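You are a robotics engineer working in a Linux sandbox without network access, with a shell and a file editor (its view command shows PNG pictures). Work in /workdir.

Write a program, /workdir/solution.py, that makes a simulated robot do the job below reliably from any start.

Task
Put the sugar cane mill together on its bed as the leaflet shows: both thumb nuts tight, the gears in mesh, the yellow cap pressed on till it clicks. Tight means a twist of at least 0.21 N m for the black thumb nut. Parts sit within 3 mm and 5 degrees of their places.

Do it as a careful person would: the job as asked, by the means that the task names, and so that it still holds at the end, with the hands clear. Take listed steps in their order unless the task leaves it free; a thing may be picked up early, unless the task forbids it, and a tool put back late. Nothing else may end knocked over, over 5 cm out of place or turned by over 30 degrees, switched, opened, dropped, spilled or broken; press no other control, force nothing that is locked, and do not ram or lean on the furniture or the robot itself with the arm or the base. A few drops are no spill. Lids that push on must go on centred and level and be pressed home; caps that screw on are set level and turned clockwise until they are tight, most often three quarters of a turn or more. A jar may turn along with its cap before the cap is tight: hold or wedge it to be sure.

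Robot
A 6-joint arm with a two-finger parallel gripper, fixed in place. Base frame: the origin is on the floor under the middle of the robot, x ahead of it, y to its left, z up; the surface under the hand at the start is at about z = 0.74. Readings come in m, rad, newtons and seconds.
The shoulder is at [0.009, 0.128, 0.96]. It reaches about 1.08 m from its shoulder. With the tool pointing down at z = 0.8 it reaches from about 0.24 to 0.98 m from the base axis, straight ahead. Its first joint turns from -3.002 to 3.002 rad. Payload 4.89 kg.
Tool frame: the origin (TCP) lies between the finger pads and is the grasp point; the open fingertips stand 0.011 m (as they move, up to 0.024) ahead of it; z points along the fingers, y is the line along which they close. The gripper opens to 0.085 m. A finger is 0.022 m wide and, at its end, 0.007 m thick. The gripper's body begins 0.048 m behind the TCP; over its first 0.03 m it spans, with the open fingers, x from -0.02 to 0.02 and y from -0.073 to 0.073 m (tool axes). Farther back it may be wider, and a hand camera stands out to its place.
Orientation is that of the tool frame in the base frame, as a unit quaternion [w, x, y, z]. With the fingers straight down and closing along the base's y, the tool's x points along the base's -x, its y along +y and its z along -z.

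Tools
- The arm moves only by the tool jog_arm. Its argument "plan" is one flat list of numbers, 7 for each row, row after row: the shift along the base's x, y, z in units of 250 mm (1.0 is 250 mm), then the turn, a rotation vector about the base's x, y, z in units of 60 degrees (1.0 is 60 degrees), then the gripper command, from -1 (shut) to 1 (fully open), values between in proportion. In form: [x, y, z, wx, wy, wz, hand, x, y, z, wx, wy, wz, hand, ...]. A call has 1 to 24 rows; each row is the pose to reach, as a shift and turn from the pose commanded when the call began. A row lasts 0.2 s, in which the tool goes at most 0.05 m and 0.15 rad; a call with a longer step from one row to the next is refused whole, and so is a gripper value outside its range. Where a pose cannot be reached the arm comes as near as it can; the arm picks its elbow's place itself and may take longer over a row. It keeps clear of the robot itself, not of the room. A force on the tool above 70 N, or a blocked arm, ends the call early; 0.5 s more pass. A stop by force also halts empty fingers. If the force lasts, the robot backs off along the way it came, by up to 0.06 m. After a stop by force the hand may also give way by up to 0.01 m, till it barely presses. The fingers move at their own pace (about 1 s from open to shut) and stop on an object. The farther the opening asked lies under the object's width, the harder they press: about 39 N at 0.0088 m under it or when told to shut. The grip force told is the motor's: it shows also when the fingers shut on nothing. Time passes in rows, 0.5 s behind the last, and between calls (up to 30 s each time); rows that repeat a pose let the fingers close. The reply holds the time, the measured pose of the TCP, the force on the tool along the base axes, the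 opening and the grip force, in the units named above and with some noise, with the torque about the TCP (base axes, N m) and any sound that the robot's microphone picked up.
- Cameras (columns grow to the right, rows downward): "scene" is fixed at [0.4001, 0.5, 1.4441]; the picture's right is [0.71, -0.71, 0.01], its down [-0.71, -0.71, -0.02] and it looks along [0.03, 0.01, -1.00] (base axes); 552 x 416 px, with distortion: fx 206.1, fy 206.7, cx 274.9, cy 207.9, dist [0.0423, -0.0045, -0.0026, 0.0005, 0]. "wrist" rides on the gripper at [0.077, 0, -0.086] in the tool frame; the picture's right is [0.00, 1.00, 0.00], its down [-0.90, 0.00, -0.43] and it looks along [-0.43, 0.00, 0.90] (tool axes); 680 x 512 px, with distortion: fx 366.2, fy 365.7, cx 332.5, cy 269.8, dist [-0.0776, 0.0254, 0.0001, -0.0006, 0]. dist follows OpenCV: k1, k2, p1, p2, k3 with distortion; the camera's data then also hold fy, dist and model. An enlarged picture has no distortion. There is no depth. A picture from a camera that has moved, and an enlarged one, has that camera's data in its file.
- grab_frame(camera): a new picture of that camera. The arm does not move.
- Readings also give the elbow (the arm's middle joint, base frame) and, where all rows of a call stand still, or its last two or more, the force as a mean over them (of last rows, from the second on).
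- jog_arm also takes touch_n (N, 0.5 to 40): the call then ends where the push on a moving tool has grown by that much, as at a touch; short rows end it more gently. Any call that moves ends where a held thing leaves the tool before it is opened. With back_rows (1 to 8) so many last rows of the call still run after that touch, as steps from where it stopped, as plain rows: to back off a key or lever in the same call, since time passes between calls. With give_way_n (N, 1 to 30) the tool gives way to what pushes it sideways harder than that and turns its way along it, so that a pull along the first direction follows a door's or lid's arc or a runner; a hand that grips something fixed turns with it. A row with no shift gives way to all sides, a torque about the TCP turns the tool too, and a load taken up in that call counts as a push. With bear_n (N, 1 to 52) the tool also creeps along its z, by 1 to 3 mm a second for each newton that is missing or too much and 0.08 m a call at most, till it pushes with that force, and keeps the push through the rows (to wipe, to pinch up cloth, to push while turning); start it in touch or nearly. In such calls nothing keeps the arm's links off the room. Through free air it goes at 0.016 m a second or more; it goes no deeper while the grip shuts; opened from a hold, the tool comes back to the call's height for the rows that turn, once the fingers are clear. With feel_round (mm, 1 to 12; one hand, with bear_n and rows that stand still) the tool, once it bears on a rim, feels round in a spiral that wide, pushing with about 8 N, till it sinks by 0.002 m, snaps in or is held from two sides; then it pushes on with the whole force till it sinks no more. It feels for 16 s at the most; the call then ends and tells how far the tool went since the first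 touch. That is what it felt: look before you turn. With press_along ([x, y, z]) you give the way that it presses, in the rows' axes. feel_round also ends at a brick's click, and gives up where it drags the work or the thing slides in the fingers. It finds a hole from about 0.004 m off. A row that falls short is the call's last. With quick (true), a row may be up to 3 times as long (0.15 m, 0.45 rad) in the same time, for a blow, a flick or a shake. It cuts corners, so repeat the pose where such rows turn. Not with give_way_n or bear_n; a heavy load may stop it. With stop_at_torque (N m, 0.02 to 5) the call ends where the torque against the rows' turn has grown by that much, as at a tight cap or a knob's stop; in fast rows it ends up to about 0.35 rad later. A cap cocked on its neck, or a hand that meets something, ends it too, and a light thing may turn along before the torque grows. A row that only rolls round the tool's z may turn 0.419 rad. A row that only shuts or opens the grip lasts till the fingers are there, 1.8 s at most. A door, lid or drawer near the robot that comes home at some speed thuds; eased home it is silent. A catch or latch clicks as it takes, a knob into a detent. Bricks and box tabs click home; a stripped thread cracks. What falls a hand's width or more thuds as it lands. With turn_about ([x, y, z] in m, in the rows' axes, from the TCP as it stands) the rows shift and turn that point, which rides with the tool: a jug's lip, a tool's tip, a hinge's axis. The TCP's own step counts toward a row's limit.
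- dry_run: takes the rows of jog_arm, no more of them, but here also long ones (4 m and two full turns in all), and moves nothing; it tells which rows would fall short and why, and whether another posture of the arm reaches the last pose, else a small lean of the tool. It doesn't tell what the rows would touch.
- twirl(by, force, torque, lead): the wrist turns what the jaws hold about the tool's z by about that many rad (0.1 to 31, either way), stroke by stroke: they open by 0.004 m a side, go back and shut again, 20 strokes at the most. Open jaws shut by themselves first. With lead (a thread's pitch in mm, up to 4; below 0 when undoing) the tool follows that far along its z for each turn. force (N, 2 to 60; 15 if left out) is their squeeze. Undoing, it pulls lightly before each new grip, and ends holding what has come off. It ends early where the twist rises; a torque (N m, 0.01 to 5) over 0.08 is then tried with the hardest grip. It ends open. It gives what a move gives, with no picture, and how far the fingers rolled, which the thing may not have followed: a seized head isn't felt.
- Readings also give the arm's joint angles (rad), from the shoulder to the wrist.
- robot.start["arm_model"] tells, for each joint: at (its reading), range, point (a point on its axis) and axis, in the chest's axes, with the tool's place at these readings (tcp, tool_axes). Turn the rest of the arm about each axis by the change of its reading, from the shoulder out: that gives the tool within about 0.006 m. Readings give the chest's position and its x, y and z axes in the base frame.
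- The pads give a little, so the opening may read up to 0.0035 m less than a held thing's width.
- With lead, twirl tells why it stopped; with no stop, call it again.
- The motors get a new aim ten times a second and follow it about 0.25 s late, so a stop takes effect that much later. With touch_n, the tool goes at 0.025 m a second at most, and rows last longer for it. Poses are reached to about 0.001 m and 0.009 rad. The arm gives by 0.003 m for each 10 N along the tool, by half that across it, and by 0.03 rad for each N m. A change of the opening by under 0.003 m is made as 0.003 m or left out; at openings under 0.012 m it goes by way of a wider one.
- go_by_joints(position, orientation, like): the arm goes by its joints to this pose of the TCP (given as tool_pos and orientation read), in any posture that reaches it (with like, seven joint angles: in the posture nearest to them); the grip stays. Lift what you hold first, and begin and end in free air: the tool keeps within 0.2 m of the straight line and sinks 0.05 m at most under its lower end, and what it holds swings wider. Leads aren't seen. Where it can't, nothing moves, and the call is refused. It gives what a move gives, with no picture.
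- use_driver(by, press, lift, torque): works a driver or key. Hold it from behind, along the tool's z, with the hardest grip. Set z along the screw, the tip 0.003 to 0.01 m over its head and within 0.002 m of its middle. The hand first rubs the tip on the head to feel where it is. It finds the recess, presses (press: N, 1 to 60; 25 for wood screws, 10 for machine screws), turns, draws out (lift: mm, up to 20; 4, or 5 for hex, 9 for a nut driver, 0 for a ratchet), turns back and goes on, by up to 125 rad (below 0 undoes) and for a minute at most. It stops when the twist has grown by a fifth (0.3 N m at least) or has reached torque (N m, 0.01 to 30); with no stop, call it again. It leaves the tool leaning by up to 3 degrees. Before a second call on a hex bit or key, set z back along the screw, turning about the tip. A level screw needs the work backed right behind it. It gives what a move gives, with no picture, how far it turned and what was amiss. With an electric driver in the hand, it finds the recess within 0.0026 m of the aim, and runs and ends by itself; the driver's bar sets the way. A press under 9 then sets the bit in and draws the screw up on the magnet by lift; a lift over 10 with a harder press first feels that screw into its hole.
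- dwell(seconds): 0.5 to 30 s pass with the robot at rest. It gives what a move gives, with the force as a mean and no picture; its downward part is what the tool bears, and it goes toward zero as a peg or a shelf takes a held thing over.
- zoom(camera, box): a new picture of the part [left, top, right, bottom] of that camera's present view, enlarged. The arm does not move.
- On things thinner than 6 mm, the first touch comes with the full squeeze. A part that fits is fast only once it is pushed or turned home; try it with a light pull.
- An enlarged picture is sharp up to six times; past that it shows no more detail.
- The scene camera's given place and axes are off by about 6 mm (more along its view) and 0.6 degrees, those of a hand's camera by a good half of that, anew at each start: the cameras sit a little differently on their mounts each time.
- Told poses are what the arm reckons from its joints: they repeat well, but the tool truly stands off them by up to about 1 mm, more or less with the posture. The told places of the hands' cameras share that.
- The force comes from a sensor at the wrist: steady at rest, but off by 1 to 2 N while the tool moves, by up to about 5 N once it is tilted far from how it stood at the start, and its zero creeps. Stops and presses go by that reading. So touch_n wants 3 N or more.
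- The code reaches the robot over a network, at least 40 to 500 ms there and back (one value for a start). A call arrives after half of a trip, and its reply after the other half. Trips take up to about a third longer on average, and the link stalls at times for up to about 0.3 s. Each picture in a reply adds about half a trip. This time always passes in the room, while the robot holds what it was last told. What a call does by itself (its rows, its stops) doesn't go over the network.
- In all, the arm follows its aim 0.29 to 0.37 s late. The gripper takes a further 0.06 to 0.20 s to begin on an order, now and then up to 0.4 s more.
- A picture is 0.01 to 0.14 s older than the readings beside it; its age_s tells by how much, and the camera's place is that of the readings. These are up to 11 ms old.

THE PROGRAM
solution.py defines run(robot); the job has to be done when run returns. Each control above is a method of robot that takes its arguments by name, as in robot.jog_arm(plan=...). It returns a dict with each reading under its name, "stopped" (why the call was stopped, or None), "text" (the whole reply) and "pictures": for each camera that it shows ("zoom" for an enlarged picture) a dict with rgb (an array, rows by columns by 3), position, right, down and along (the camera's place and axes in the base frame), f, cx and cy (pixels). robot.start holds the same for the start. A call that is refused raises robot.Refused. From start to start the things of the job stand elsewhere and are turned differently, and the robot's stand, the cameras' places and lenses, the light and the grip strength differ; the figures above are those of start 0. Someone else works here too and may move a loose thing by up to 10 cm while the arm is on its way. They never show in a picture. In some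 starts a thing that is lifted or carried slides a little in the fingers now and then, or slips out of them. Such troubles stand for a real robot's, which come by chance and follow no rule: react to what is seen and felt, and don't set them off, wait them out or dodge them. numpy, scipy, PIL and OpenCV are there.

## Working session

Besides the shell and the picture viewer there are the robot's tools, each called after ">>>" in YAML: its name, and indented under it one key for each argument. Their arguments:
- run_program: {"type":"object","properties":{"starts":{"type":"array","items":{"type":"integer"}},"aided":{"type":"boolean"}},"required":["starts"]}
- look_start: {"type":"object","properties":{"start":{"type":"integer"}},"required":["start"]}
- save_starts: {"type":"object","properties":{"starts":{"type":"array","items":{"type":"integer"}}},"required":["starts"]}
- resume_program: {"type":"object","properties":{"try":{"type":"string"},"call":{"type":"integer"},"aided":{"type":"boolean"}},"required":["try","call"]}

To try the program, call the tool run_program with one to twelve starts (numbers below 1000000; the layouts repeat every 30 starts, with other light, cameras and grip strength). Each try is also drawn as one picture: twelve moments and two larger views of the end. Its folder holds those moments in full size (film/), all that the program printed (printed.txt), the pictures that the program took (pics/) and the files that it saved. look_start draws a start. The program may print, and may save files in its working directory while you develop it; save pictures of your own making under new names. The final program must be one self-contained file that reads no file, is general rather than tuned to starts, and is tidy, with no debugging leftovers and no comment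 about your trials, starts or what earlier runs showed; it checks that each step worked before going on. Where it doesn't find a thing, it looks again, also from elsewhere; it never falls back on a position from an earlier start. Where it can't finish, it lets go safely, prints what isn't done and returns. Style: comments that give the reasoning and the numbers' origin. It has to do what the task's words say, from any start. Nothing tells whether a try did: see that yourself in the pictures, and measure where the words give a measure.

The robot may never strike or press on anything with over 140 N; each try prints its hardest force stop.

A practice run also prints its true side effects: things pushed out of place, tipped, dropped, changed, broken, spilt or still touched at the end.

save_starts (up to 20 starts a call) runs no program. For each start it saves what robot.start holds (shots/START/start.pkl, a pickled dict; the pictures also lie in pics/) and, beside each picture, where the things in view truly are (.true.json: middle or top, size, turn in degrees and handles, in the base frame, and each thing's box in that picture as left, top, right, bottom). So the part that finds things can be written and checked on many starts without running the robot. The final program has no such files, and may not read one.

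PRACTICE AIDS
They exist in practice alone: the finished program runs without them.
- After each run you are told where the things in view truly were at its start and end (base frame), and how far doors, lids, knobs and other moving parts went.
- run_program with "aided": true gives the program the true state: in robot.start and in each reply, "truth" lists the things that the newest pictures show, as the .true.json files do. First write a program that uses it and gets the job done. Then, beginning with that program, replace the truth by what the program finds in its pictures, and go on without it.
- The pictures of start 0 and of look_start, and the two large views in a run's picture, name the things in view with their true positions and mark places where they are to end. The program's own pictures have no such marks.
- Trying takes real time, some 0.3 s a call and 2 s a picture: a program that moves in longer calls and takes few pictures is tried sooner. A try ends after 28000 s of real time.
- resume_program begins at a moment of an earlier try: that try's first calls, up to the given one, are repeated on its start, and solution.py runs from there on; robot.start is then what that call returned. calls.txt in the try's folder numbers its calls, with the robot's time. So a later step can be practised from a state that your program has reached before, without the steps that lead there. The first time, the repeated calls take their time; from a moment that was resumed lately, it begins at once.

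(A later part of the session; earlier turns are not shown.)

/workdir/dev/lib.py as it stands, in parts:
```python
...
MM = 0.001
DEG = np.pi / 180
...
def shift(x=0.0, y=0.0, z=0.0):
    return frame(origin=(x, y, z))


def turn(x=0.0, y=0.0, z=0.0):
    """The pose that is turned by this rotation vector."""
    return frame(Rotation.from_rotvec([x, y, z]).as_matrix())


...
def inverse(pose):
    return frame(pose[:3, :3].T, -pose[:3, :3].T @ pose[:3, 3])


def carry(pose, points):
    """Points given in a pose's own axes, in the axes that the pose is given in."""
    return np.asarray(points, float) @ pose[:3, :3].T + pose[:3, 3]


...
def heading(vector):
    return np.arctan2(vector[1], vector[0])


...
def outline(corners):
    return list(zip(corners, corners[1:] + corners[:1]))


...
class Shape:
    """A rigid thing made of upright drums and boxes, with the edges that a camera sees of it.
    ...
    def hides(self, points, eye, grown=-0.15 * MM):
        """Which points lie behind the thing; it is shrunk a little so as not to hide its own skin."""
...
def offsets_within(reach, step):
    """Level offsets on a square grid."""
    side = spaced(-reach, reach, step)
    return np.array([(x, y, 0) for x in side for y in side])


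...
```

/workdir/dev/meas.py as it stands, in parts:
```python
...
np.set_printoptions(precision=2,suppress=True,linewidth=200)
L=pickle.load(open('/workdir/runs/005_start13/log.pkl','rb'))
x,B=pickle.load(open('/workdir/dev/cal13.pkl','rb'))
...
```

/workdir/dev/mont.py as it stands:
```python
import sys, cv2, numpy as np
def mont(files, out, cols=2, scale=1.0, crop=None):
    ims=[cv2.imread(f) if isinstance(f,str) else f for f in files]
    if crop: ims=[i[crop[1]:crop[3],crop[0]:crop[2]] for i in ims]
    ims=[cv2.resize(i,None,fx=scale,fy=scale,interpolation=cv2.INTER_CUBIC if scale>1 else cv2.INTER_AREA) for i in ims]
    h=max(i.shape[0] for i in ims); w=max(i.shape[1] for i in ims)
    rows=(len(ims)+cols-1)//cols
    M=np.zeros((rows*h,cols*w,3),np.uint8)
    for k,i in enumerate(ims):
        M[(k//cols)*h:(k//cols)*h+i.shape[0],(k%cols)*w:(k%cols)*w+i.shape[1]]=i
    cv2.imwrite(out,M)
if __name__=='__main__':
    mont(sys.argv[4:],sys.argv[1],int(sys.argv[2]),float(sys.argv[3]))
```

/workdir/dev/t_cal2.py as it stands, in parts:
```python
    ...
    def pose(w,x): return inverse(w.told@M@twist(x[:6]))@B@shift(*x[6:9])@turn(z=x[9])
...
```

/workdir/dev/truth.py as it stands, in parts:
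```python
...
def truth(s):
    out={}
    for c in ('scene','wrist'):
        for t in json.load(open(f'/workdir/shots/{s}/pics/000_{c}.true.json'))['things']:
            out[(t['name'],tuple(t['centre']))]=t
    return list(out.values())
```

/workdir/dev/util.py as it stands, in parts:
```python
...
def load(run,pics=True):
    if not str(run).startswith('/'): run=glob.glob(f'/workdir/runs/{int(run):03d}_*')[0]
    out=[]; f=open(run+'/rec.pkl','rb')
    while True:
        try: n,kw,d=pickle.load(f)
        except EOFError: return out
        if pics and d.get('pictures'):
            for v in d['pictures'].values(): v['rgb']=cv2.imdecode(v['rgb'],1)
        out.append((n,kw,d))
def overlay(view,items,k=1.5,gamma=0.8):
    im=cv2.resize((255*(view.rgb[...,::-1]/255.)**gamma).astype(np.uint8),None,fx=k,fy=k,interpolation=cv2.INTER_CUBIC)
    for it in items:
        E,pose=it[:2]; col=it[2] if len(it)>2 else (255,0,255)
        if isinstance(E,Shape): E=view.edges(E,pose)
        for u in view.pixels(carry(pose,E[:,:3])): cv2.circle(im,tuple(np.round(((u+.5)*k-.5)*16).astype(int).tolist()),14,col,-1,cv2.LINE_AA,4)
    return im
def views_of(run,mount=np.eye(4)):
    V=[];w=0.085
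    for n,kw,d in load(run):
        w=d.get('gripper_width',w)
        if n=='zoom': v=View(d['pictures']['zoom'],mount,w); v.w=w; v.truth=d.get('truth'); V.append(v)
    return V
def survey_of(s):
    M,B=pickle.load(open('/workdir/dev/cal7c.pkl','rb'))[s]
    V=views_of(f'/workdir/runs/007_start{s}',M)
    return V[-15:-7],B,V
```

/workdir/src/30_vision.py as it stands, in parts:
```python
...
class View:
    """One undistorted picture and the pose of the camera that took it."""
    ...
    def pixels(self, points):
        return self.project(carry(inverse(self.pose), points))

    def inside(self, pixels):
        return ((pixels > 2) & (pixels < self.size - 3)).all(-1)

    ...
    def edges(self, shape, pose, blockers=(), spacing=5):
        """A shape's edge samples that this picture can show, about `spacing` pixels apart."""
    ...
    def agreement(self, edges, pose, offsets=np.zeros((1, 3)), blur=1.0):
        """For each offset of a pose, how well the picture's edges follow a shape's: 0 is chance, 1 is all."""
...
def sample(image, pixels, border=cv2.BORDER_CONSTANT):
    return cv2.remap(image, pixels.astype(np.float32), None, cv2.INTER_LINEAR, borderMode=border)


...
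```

```bash
cd /workdir; ls shots/0/pics start0/pics pics; cat shots/4/pics/000_scene.true.json | head -c 2500; echo; cat > /tmp/a.py <<'E'
import sys; sys.path.insert(0,'/workdir/dev')
from util import *
S,B,V=survey_of(4)
mont([v.rgb[...,::-1] for v in S],'/tmp/m.png',3,0.9)
print(S[0].truth[:3])
E
python3 /tmp/a.py
```

```text
pics:

shots/0/pics:
000_scene.json
000_scene.png
000_scene.true.json
000_wrist.json
000_wrist.png
000_wrist.true.json

start0/pics:
000_scene.json
000_scene.png
000_wrist.json
000_wrist.png
{"time_s": 0.0, "things": [{"name": "brass bush", "centre": [0.057, 0.799, 0.75], "size": [0.028, 0.028, 0.02], "yaw": 130.0, "tilt": 0, "foot_top_z": [0.74, 0.76], "box": [218, 342, 229, 354]}, {"name": "pale side roller", "centre": [0.117, 0.927, 0.794], "size": [0.046, 0.046, 0.108], "yaw": -157.0, "tilt": 0, "foot_top_z": [0.74, 0.848], "box": [155, 336, 183, 359]}, {"name": "red gear", "centre": [0.547, 0.478, 0.751], "size": [0.056, 0.056, 0.022], "yaw": 107.0, "tilt": 0, "foot_top_z": [0.74, 0.762], "box": [260, 184, 273, 196]}, {"name": "brass bush", "centre": [0.117, 0.738, 0.75], "size": [0.028, 0.028, 0.02], "yaw": 134.0, "tilt": 0, "foot_top_z": [0.74, 0.76], "box": [234, 310, 243, 322]}, {"name": "dark king roller", "centre": [0.143, 0.845, 0.763], "size": [0.046, 0.046, 0.132], "yaw": -70.0, "tilt": 90, "foot_top_z": [0.736, 0.79], "box": [185, 303, 214, 343]}, {"name": "red gear", "centre": [0.692, 0.625, 0.751], "size": [0.056, 0.056, 0.022], "yaw": 113.0, "tilt": 0, "foot_top_z": [0.74, 0.762], "box": [221, 172, 233, 182]}, {"name": "brass bush", "centre": [0.18, 0.657, 0.75], "size": [0.028, 0.028, 0.02], "yaw": -88.0, "tilt": 0, "foot_top_z": [0.74, 0.76], "box": [252, 281, 261, 290]}, {"name": "pale side roller", "centre": [0.279, 0.612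, 0.794], "size": [0.046, 0.046, 0.108], "yaw": -21.0, "tilt": 0, "foot_top_z": [0.74, 0.848], "box": [251, 242, 265, 260]}, {"name": "red gear", "centre": [0.653, 0.328, 0.751], "size": [0.056, 0.056, 0.022], "yaw": 129.0, "tilt": 0, "foot_top_z": [0.74, 0.762], "box": [281, 160, 293, 169]}, {"name": "juice strainer", "centre": [0.131, 0.793, 0.75], "size": [0.038, 0.038, 0.021], "yaw": -101.0, "tilt": 0, "foot_top_z": [0.74, 0.761], "box": [213, 312, 226, 327]}, {"name": "spacer pillar", "centre": [0.565, 0.789, 0.775], "size": [0.022, 0.022, 0.07], "yaw": 102.0, "tilt": 0, "foot_top_z": [0.74, 0.81], "box": [188, 198, 200, 212]}, {"name": "spacer pillar", "centre": [0.405, 0.925, 0.775], "size": [0.022, 0.022, 0.07], "yaw": -101.0, "tilt": 0, "foot_top_z": [0.74, 0.81], "box": [155, 246, 171, 259]}, {"name": "green top plate", "centre": [0.842, 0.482, 0.745], "size": [0.244, 0.044, 0.01], "yaw": 128.0, "tilt": 0, "foot_top_z": [0.74, 0.75], "box": [228, 133, 262, 166]}, {"name": "mill crank", "centre": [0.495, 0.711, 0.769], "size": [0.132, 0.025, 0.058], "yaw": 59.0, "tilt": 0, "foot_top_z": [0.74, 0.798], "box": [200, 206, 212, 217]}, {"name": "black thumb nut", "centre": [0.45, 0.531, 0.747], "size"
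[{'name': 'brass bush', 'centre': [0.057, 0.799, 0.75], 'size': [0.028, 0.028, 0.02], 'yaw': 130.0, 'tilt': 0, 'foot_top_z': [0.74, 0.76]}, {'name': 'pale side roller', 'centre': [0.117, 0.927, 0.794], 'size': [0.046, 0.046, 0.108], 'yaw': -157.0, 'tilt': 0, 'foot_top_z': [0.74, 0.848]}, {'name': 'red gear', 'centre': [0.547, 0.478, 0.751], 'size': [0.056, 0.056, 0.022], 'yaw': 107.0, 'tilt': 0, 'foot_top_z': [0.74, 0.762]}]
```

View /tmp/m.png

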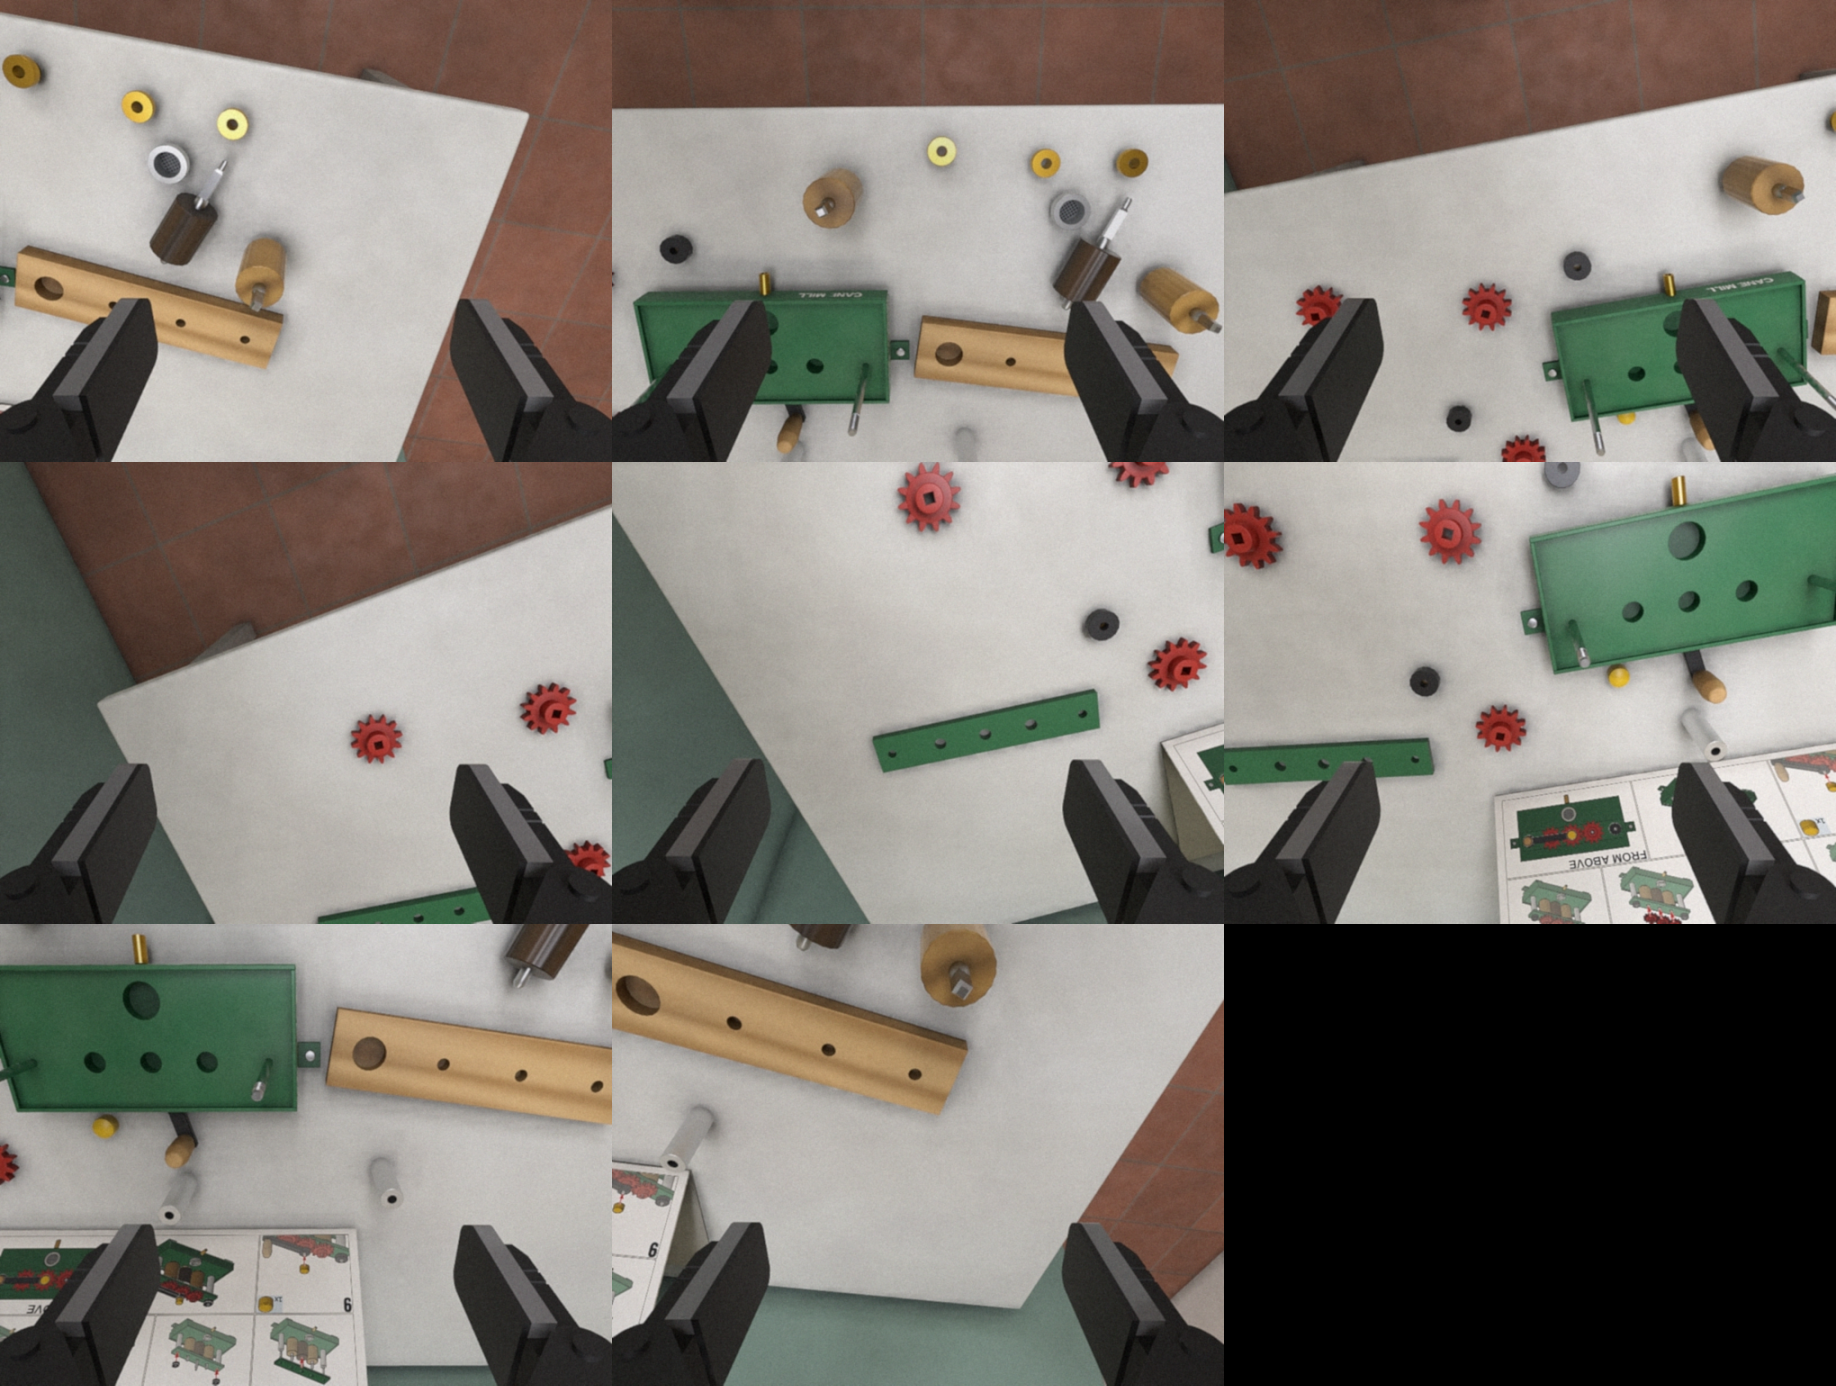

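```bash
cd /workdir/dev; cat > /tmp/a.py <<'E'
import sys; sys.path.insert(0,'/workdir/dev')
from util import *
ims=[]
for s in (0,4,7,12,16,19):
    S,B,V=survey_of(s)
    xs=np.arange(-.7,.7,.0015); ys=np.arange(.45,-.3,-.0015)
    g=np.stack([*np.meshgrid(xs,ys),np.full((len(ys),len(xs)),-.034)],-1); P=carry(B,g)
    best=np.full(g.shape[:2],1e9); im=np.zeros((*g.shape[:2],3),np.uint8)
    for v in S:
        u=v.pixels(P); d=np.linalg.norm(P[...,:2]-v.pose[:2,3],axis=-1)
        h,T=v.hand[0]; hid=h.hides(carry(inverse(T),P.reshape(-1,3)),carry(inverse(T),v.pose[:3,3]),.002).reshape(d.shape)
        d[~v.inside(u)|hid]=1e9
        m=d<best; best[m]=d[m]; im[m]=sample(v.rgb,u)[m]
    im=im[...,::-1].copy()
    for x in np.arange(-.6,.7,.1):
        for y in np.arange(-.2,.45,.1): cv2.circle(im,(int((x+.7)/.0015),int((.45-y)/.0015)),2,(255,0,255),-1)
    cv2.putText(im,str(s),(10,30),0,1,(0,255,255),2); ims.append(im)
mont(ims,'/tmp/m.png',2,1)
E
python3 /tmp/a.py
```

```text
(no output)
```

View /tmp/m.png

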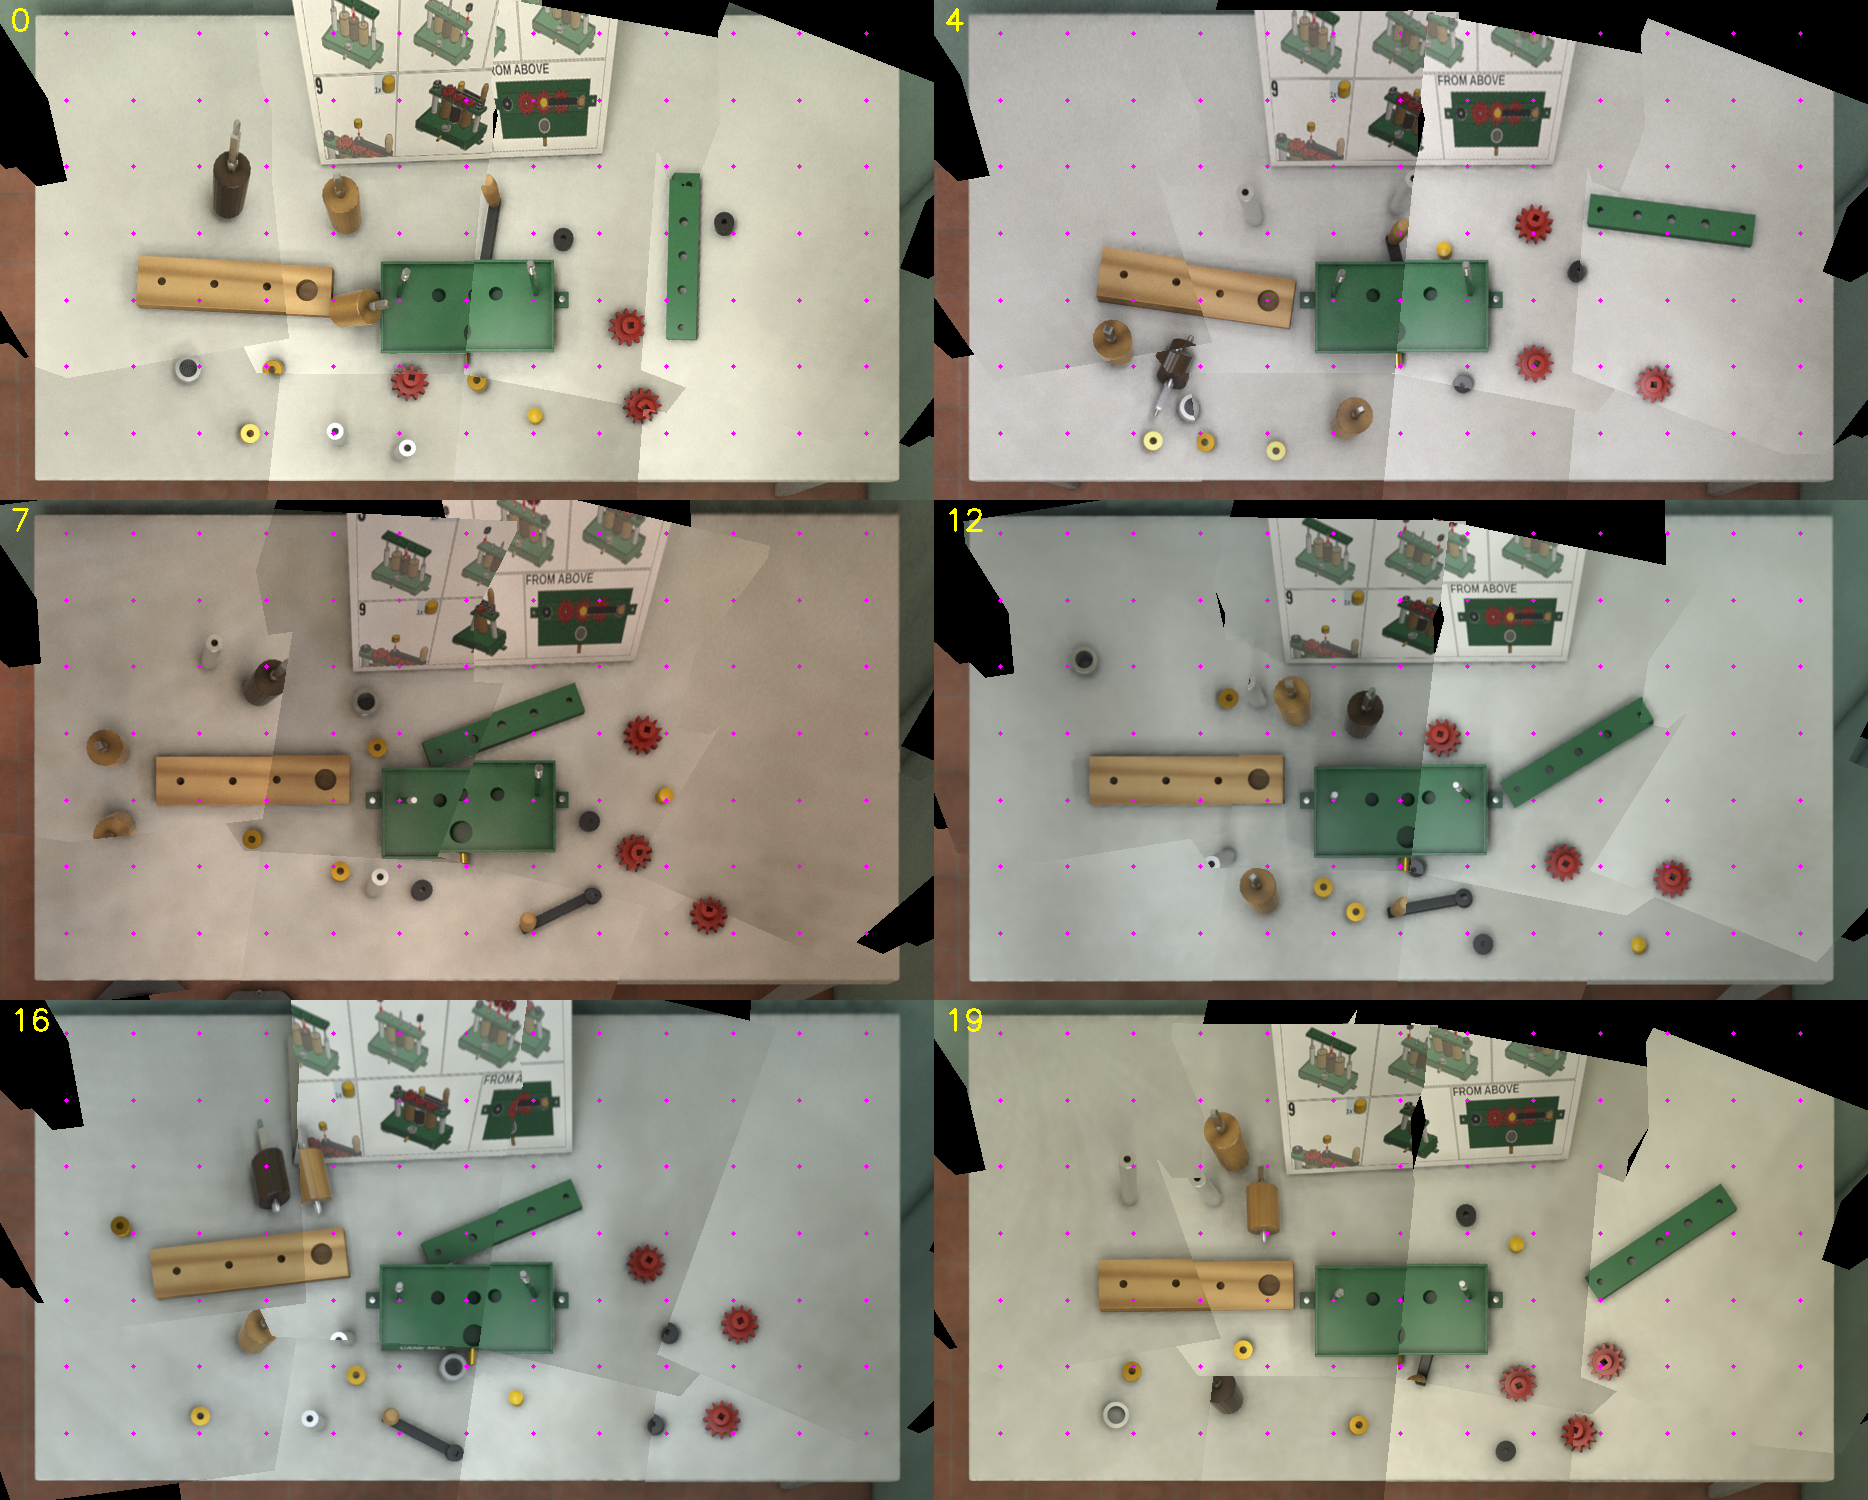

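```bash
cd /workdir/dev; cat > /tmp/a.py <<'E'
import sys; sys.path.insert(0,'/workdir/dev')
from util import *
def leaf(w=420,h=300,a=60):
    c,s=np.cos(a*DEG),np.sin(a*DEG)
    return Shape(lines=outline([(-w/2,0,0),(w/2,0,0),(w/2,h*c,h*s),(-w/2,h*c,h*s)]))
ims=[]
for s,x,y,yaw in ((12,.04,.208,0),(4,.02,.205,0)):
    S,B,V=survey_of(s)
    sc=View(load(f'/workdir/runs/007_start{s}')[0][2]['pictures']['scene'])
    L=B@shift(x,y,-.034)@turn(z=yaw)
    for v in [sc]+S[4:]+V[:1]:
        n=len(v.edges(leaf(),L))
        if n>10: ims.append(overlay(v,[(leaf(),L),(leaf(a=45),L,(255,255,0))],1))
mont(ims[:9],'/tmp/m.png',3,0.95)
E
python3 /tmp/a.py
```

```text
(no output)
```

View /tmp/m.png

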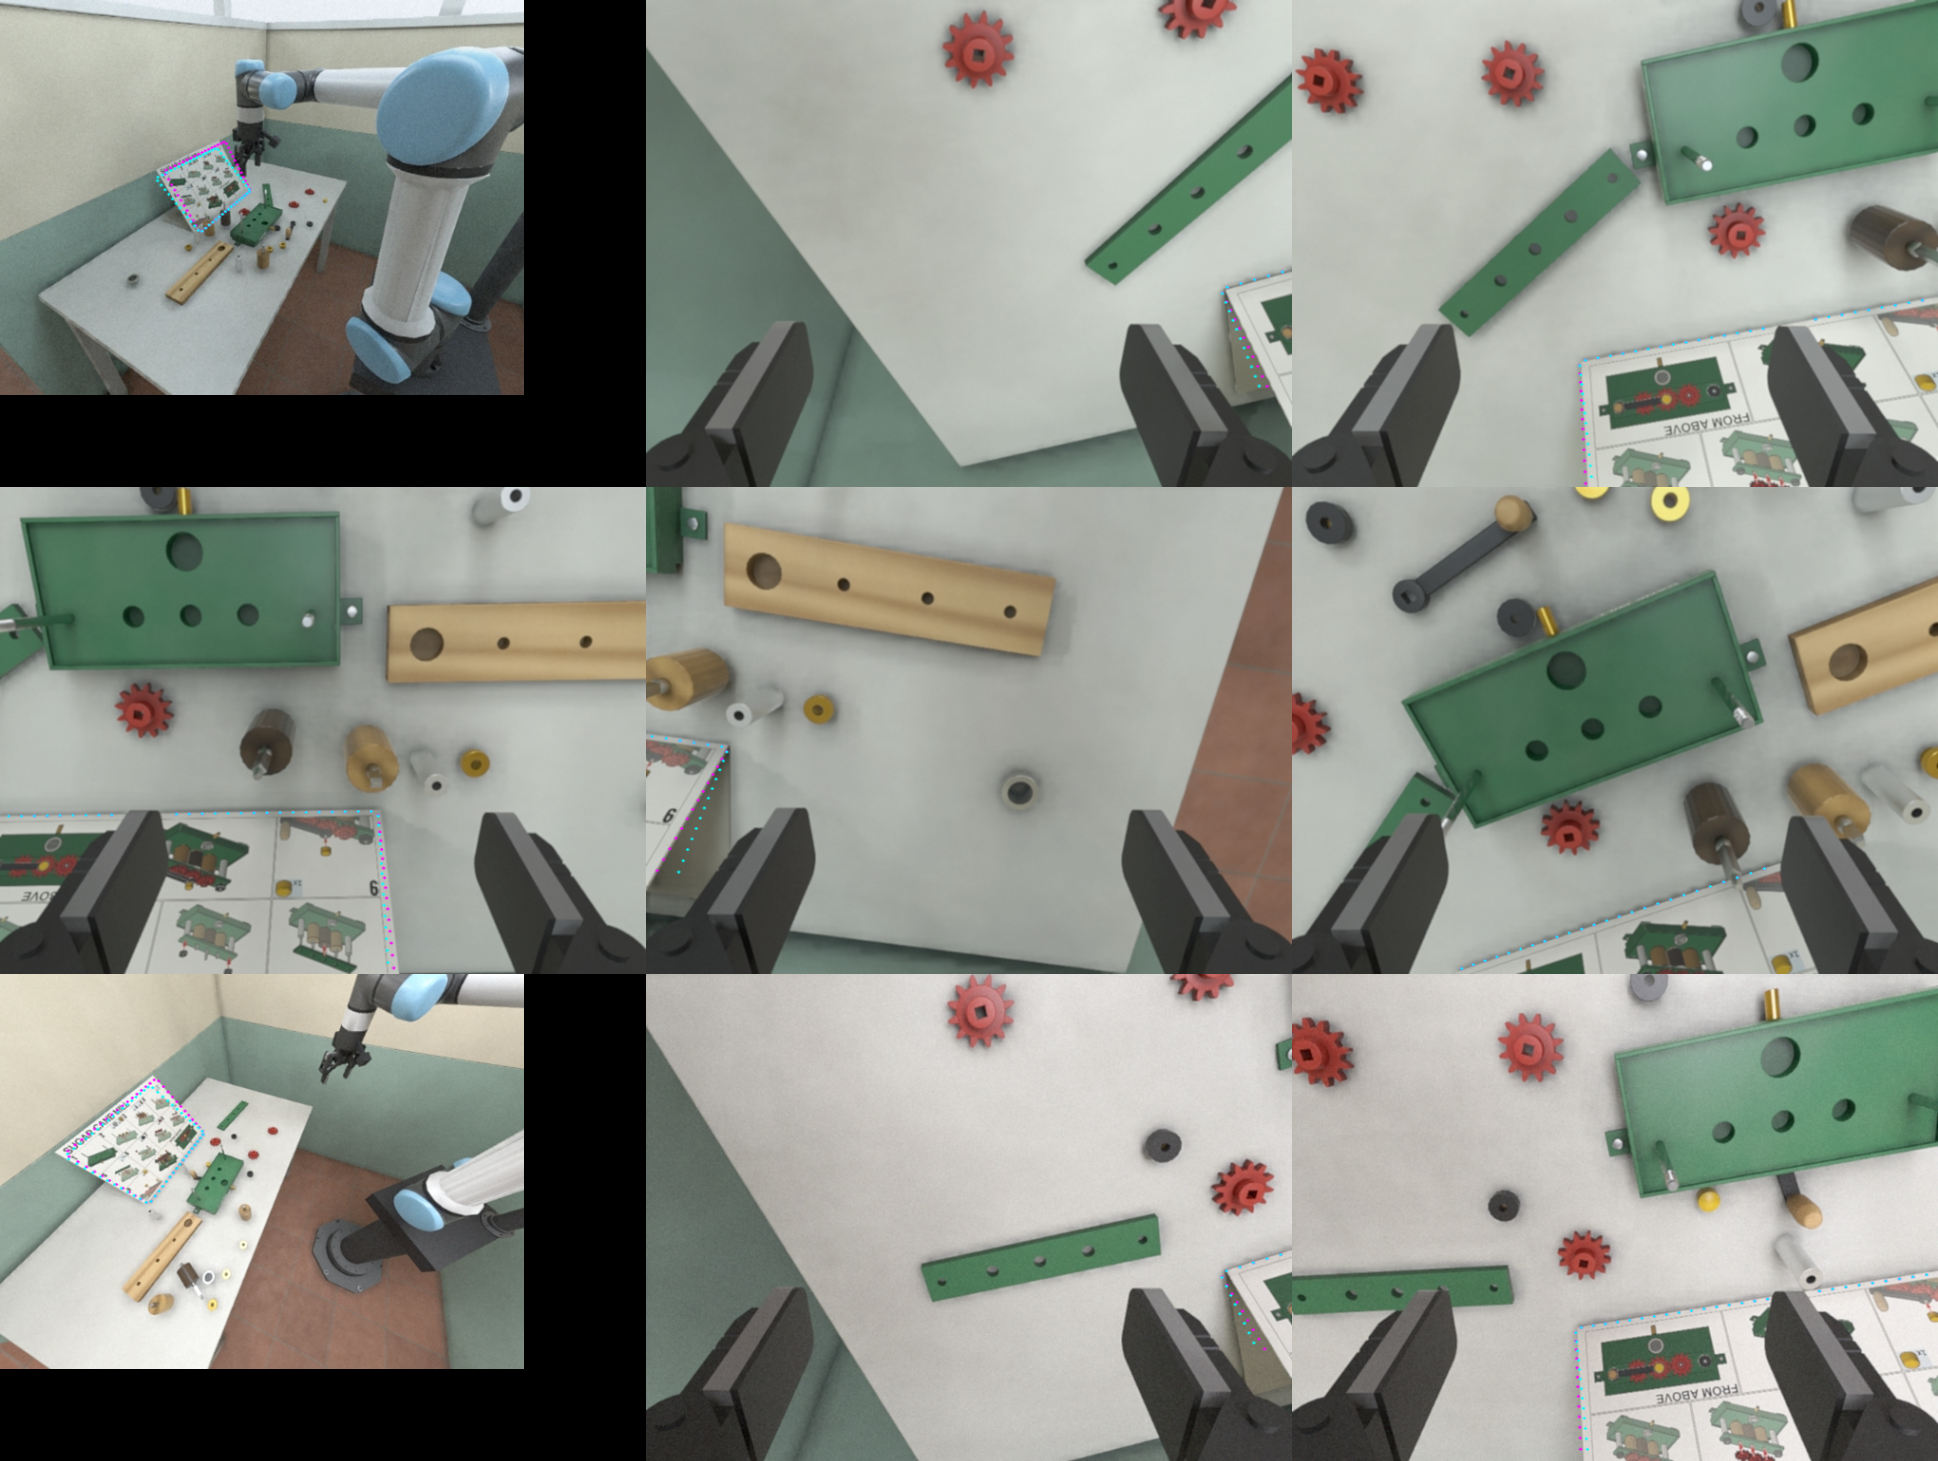

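```bash
cd /workdir/dev; cat > /tmp/a.py <<'E'
import sys; sys.path.insert(0,'/workdir/dev')
from util import *
from scipy.optimize import minimize
def leaf(w=420,h=330,a=58):
    c,s=np.cos(a*DEG),np.sin(a*DEG)
    return Shape(lines=outline([(-w/2,0,0),(w/2,0,0),(w/2,h*c,h*s),(-w/2,h*c,h*s)]))
def rack(l=140,w=35,h=20,xs=(105,40,-30,-105),r=(15.6,5.6)):
    return Shape(boxes=[(-l,l,-w,w,0,h)],rims=[(r[0],h,xs[0],0)]+[(r[1],h,x,0) for x in xs[1:]])
def multi(S,shape,poses,off,blur):
    best=(-1,None)
    for p in poses:
        tot=0;n=0
        for v in S:
            E=v.edges(shape,p,spacing=7); tot=tot+len(E)*v.agreement(E,p,off,blur); n+=len(E)
        sc=tot/n
        if sc.max()>best[0]: best=(sc.max(),shift(*off[sc.argmax()])@p)
    return best
ims=[]
for s in (0,4,7,12,16,19):
    S,B,V=survey_of(s)
    sc,L=multi(S,leaf(),[B@shift(0,.205,-.034)@turn(z=a*DEG) for a in np.arange(-5,5.1,1)],offsets_within(.07,.003),2)
    f=lambda x:-multi(S,leaf(420+x[0],330,58+x[1]/2),[L@shift(x[2]*MM,x[3]*MM)@turn(z=x[4]*DEG/4)],np.zeros((1,3)),1)[0]
    r=minimize(f,np.zeros(5),method='Nelder-Mead',options=dict(initial_simplex=np.vstack([np.zeros(5),3*np.eye(5)]),maxfev=150))
    q=inverse(B)@L; print(s,'leaf',round(sc,2),q[:2,3]*1e3,round(heading(q[:3,0])/DEG,1),r.x,round(r.fun,2))
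    sc,L=multi(S,rack(),[B@shift(-.32,.02,-.034)@turn(z=a*DEG) for a in np.arange(-9,9.1,1)],offsets_within(.04,.002),1.5)
    R=lambda x:rack(140+x[0],35+x[1],20+x[2],np.array((105,40,-30,-105))+x[3:7])
    f=lambda x:-multi(S,R(x),[L@shift(x[7]*MM,x[8]*MM)@turn(z=x[9]*DEG/3)],np.zeros((1,3)),1)[0]
    r=minimize(f,np.zeros(10),method='Nelder-Mead',options=dict(initial_simplex=np.vstack([np.zeros(10),2*np.eye(10)]),maxfev=500)); x=r.x
    q=inverse(B)@L; print(s,'rack',round(sc,2),q[:2,3]*1e3,round(heading(q[:3,0])/DEG,1),r.x,round(r.fun,2))
    if s in (4,12): ims+=[overlay(v,[(R(x),L@shift(x[7]*MM,x[8]*MM)@turn(z=x[9]*DEG/3))],1.4) for v in (S[0],S[7])]
mont(ims,'/tmp/m.png',2,1)
E
time python3 /tmp/a.py
```

```text
0 leaf 0.86 [ -8.42 211.32] 3.0 [-0.58  6.43 -0.23  1.08 -1.71] -0.94
0 rack 0.63 [-346.87   15.76] -3.0 [ 4.07 -0.49  0.13  4.92  0.2  -4.5  -4.37  1.69 -0.09  0.23] -0.91
4 leaf 0.83 [ 14.74 200.79] -0.0 [ 1.11 11.15  0.96  2.47  0.2 ] -0.93
4 rack 0.63 [-301.62   10.1 ] -8.0 [ 0.12 -0.53 -0.56  0.45 -4.76  3.71  3.57  0.98  0.95 -0.3 ] -0.76
7 leaf 0.74 [ 40.22 200.58] 2.0 [0.35 6.61 0.02 0.83 0.44] -0.91
7 rack 0.62 [-324.01   30.  ] 0.0 [ 1.49 -1.21  0.19  6.82  2.86 -2.2  -2.29  1.07 -0.6  -0.26] -0.79
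12 leaf 0.84 [ 37.23 206.61] 0.0 [-1.17  9.84  0.23  1.11  2.14] -0.97
12 rack 0.66 [-316.03   28.01] 0.0 [-0.1  -0.61 -0.91 -0.87 -5.38  3.54  3.43  2.04  0.83 -0.49] -0.78
16 leaf 0.61 [-54.77 211.26] 3.0 [-3.13  2.14  2.51  2.47 -1.39] -0.77
16 rack 0.61 [-320.03   51.11] 7.0 [ 0.67 -0.37 -0.76 -0.04 -5.04  3.36  3.8   2.48  0.71 -0.69] -0.78
19 leaf 0.88 [ 37.92 198.75] 3.0 [-0.41 10.07  0.63  2.22 -0.01] -0.98
19 rack 0.67 [-301.61   18.62] 1.0 [ 5.11 -0.92  0.79  6.13  0.96 -3.48 10.18 -4.46 -0.48 -0.85] -0.89
real	0m59.825s
user	0m59.863s
sys	0m0.933s
```

View /tmp/m.png

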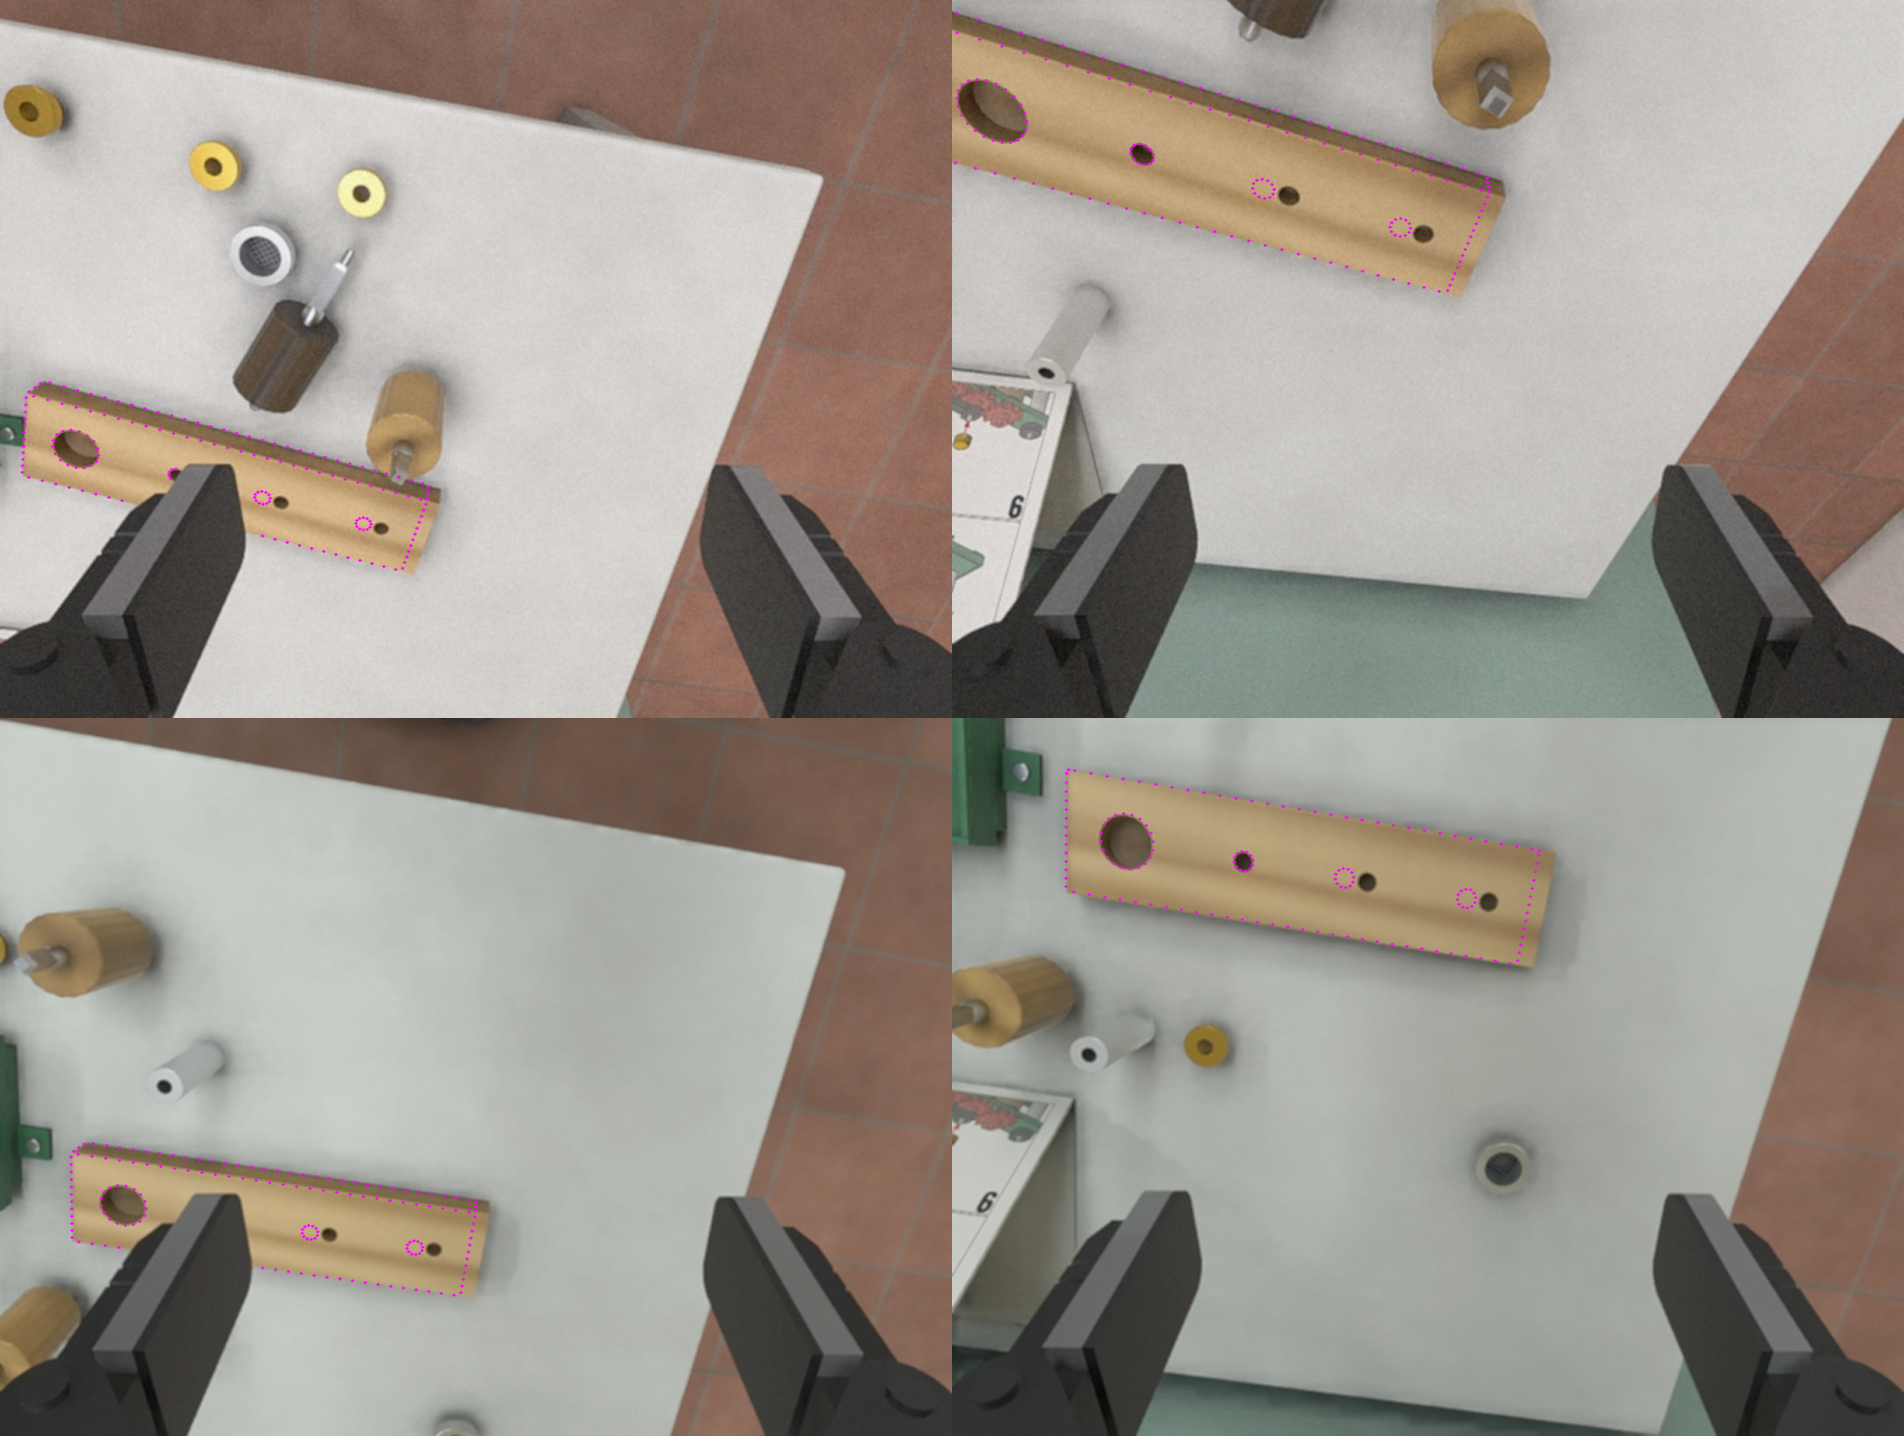

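```bash
cd /workdir/dev; cat meas.py | head -40; cat > /tmp/a.py <<'E'
import sys; sys.path.insert(0,'/workdir/dev')
from util import *
V=views_of('/workdir/runs/005_start13'); print(len(V))
ims=[cv2.putText(v.rgb[...,::-1].copy(),str(i),(10,60),0,2,(255,0,255),3) for i,v in enumerate(V)]
mont(ims,'/tmp/m.png',8,0.34)
E
python3 /tmp/a.py
```

```text
import sys,pickle; sys.path.insert(0,'/workdir/dev')
from vis0 import *; from mont import mont
np.set_printoptions(precision=2,suppress=True,linewidth=200)
L=pickle.load(open('/workdir/runs/005_start13/log.pkl','rb'))
x,B=pickle.load(open('/workdir/dev/cal13.pkl','rb'))
def cam(i): return told(L[i]['pic'])@twist(x[:6])
def plane(i,T,u0,u1,v0,v1,k,step=5):
    U,V=np.meshgrid(np.arange(u0,u1,1/k),np.arange(v1,v0,-1/k))
    uv=project(L[i]['pic'],at(inv(cam(i))@T,np.stack([U,V,U*0],-1)*MM)).astype(np.float32)
    im=cv2.remap(L[i]['pic']['rgb'],uv,None,cv2.INTER_CUBIC)[...,::-1].copy()
    im=(255*(im/255)**0.7).astype(np.uint8); g=im.copy()
    for u in range(-300,300,step):
        cv2.line(g,(int((u-u0)*k),0),(int((u-u0)*k),3000),(255,0,0),1); cv2.line(g,(0,int((v1-u)*k)),(3000,int((v1-u)*k)),(255,0,0),1)
    im=cv2.addWeighted(im,.75,g,.25,0)
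    for u in range(-300,300,2*step):
        cv2.putText(im,str(u),(int((u-u0)*k),12),0,.4,(200,0,0)); cv2.putText(im,str(u),(0,int((v1-u)*k)),0,.4,(200,0,0))
    return im
def side(i,p,*a,**k):
    d=cam(i)[:2,3]-p[:2]; d/=np.linalg.norm(d)
    return plane(i,frame(np.array([[-d[1],d[0],0],[0,0,1],[d[0],d[1],0]]).T,p),*a,**k)
def top(views,p,rings,sig=[12,8,5,3,2,1]):
    # rings: list (z,r) fitted with r free
    def obs(y): return [(L[i]['pic'],e_at(inv(cam(i))@frame(p=np.array(p)+y[:3]),np.vstack([ring(0,0,z*MM,y[3+k]) for k,(z,r) in enumerate(rings)]))) for i in views]
    y,inf=fit(obs,np.r_[0,0,0,[r*MM for z,r in rings]],[.003]*3+[.001]*len(rings),sig)
    print(views,(np.array(p)+y[:3])*1e3,y[3:]*1e3,round(inf['rms'],2),round(inf['found'],2)); return np.array(p)+y[:3]
if __name__=='__main__':
    bush=top([20,21],[.273,.72,.741],[(20,14),(20,5.4)])
    nut=top([16,17],[.644,.27,.741],[(15,14.5),(15,4.3)])
    rol=top([18,19],[.029,.763,.741],[(73,22.5)])
    st=top([24,25],[.062,.906,.741],[(21,19),(21,13)])
    king=top([26,27],[.398,.894,.741],[(73,22.5)])
    pil=top([26,27],[.351,.98,.741],[(70,11),(70,4.4)])
    gear=top([10,11],[.392,.457,.741],[(22,12)])
    z=lambda p:np.r_[p[:2],0.741]
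    ims=[side(21,z(bush),-20,20,-8,32,12),side(17,z(nut),-20,20,-8,32,12),side(25,z(st),-22,22,-8,36,11),side(11,z(gear),-30,30,-15,30,8)]
    mont(ims,'/tmp/a.png',4,1)
    ims=[side(19,z(rol),-28,28,-5,140,7.5),side(27,z(king),-28,28,-5,140,7.5),side(27,z(pil),-28,28,-5,140,7.5),side(27,at(B,[-.105,0,0]),-28,28,-35,110,7.5)]
    mont(ims,'/tmp/m.png',4,1)Traceback (most recent call last):
  File "/tmp/a.py", line 3, in <module>
    V=views_of('/workdir/runs/005_start13'); print(len(V))
  File "/workdir/dev/util.py", line 23, in views_of
    for n,kw,d in load(run):
                  ~~~~^^^^^
  File "/workdir/dev/util.py", line 7, in load
    out=[]; f=open(run+'/rec.pkl','rb')
              ~~~~^^^^^^^^^^^^^^^^^^^^^
FileNotFoundError: [Errno 2] No such file or directory: '/workdir/runs/005_start13/rec.pkl'
```

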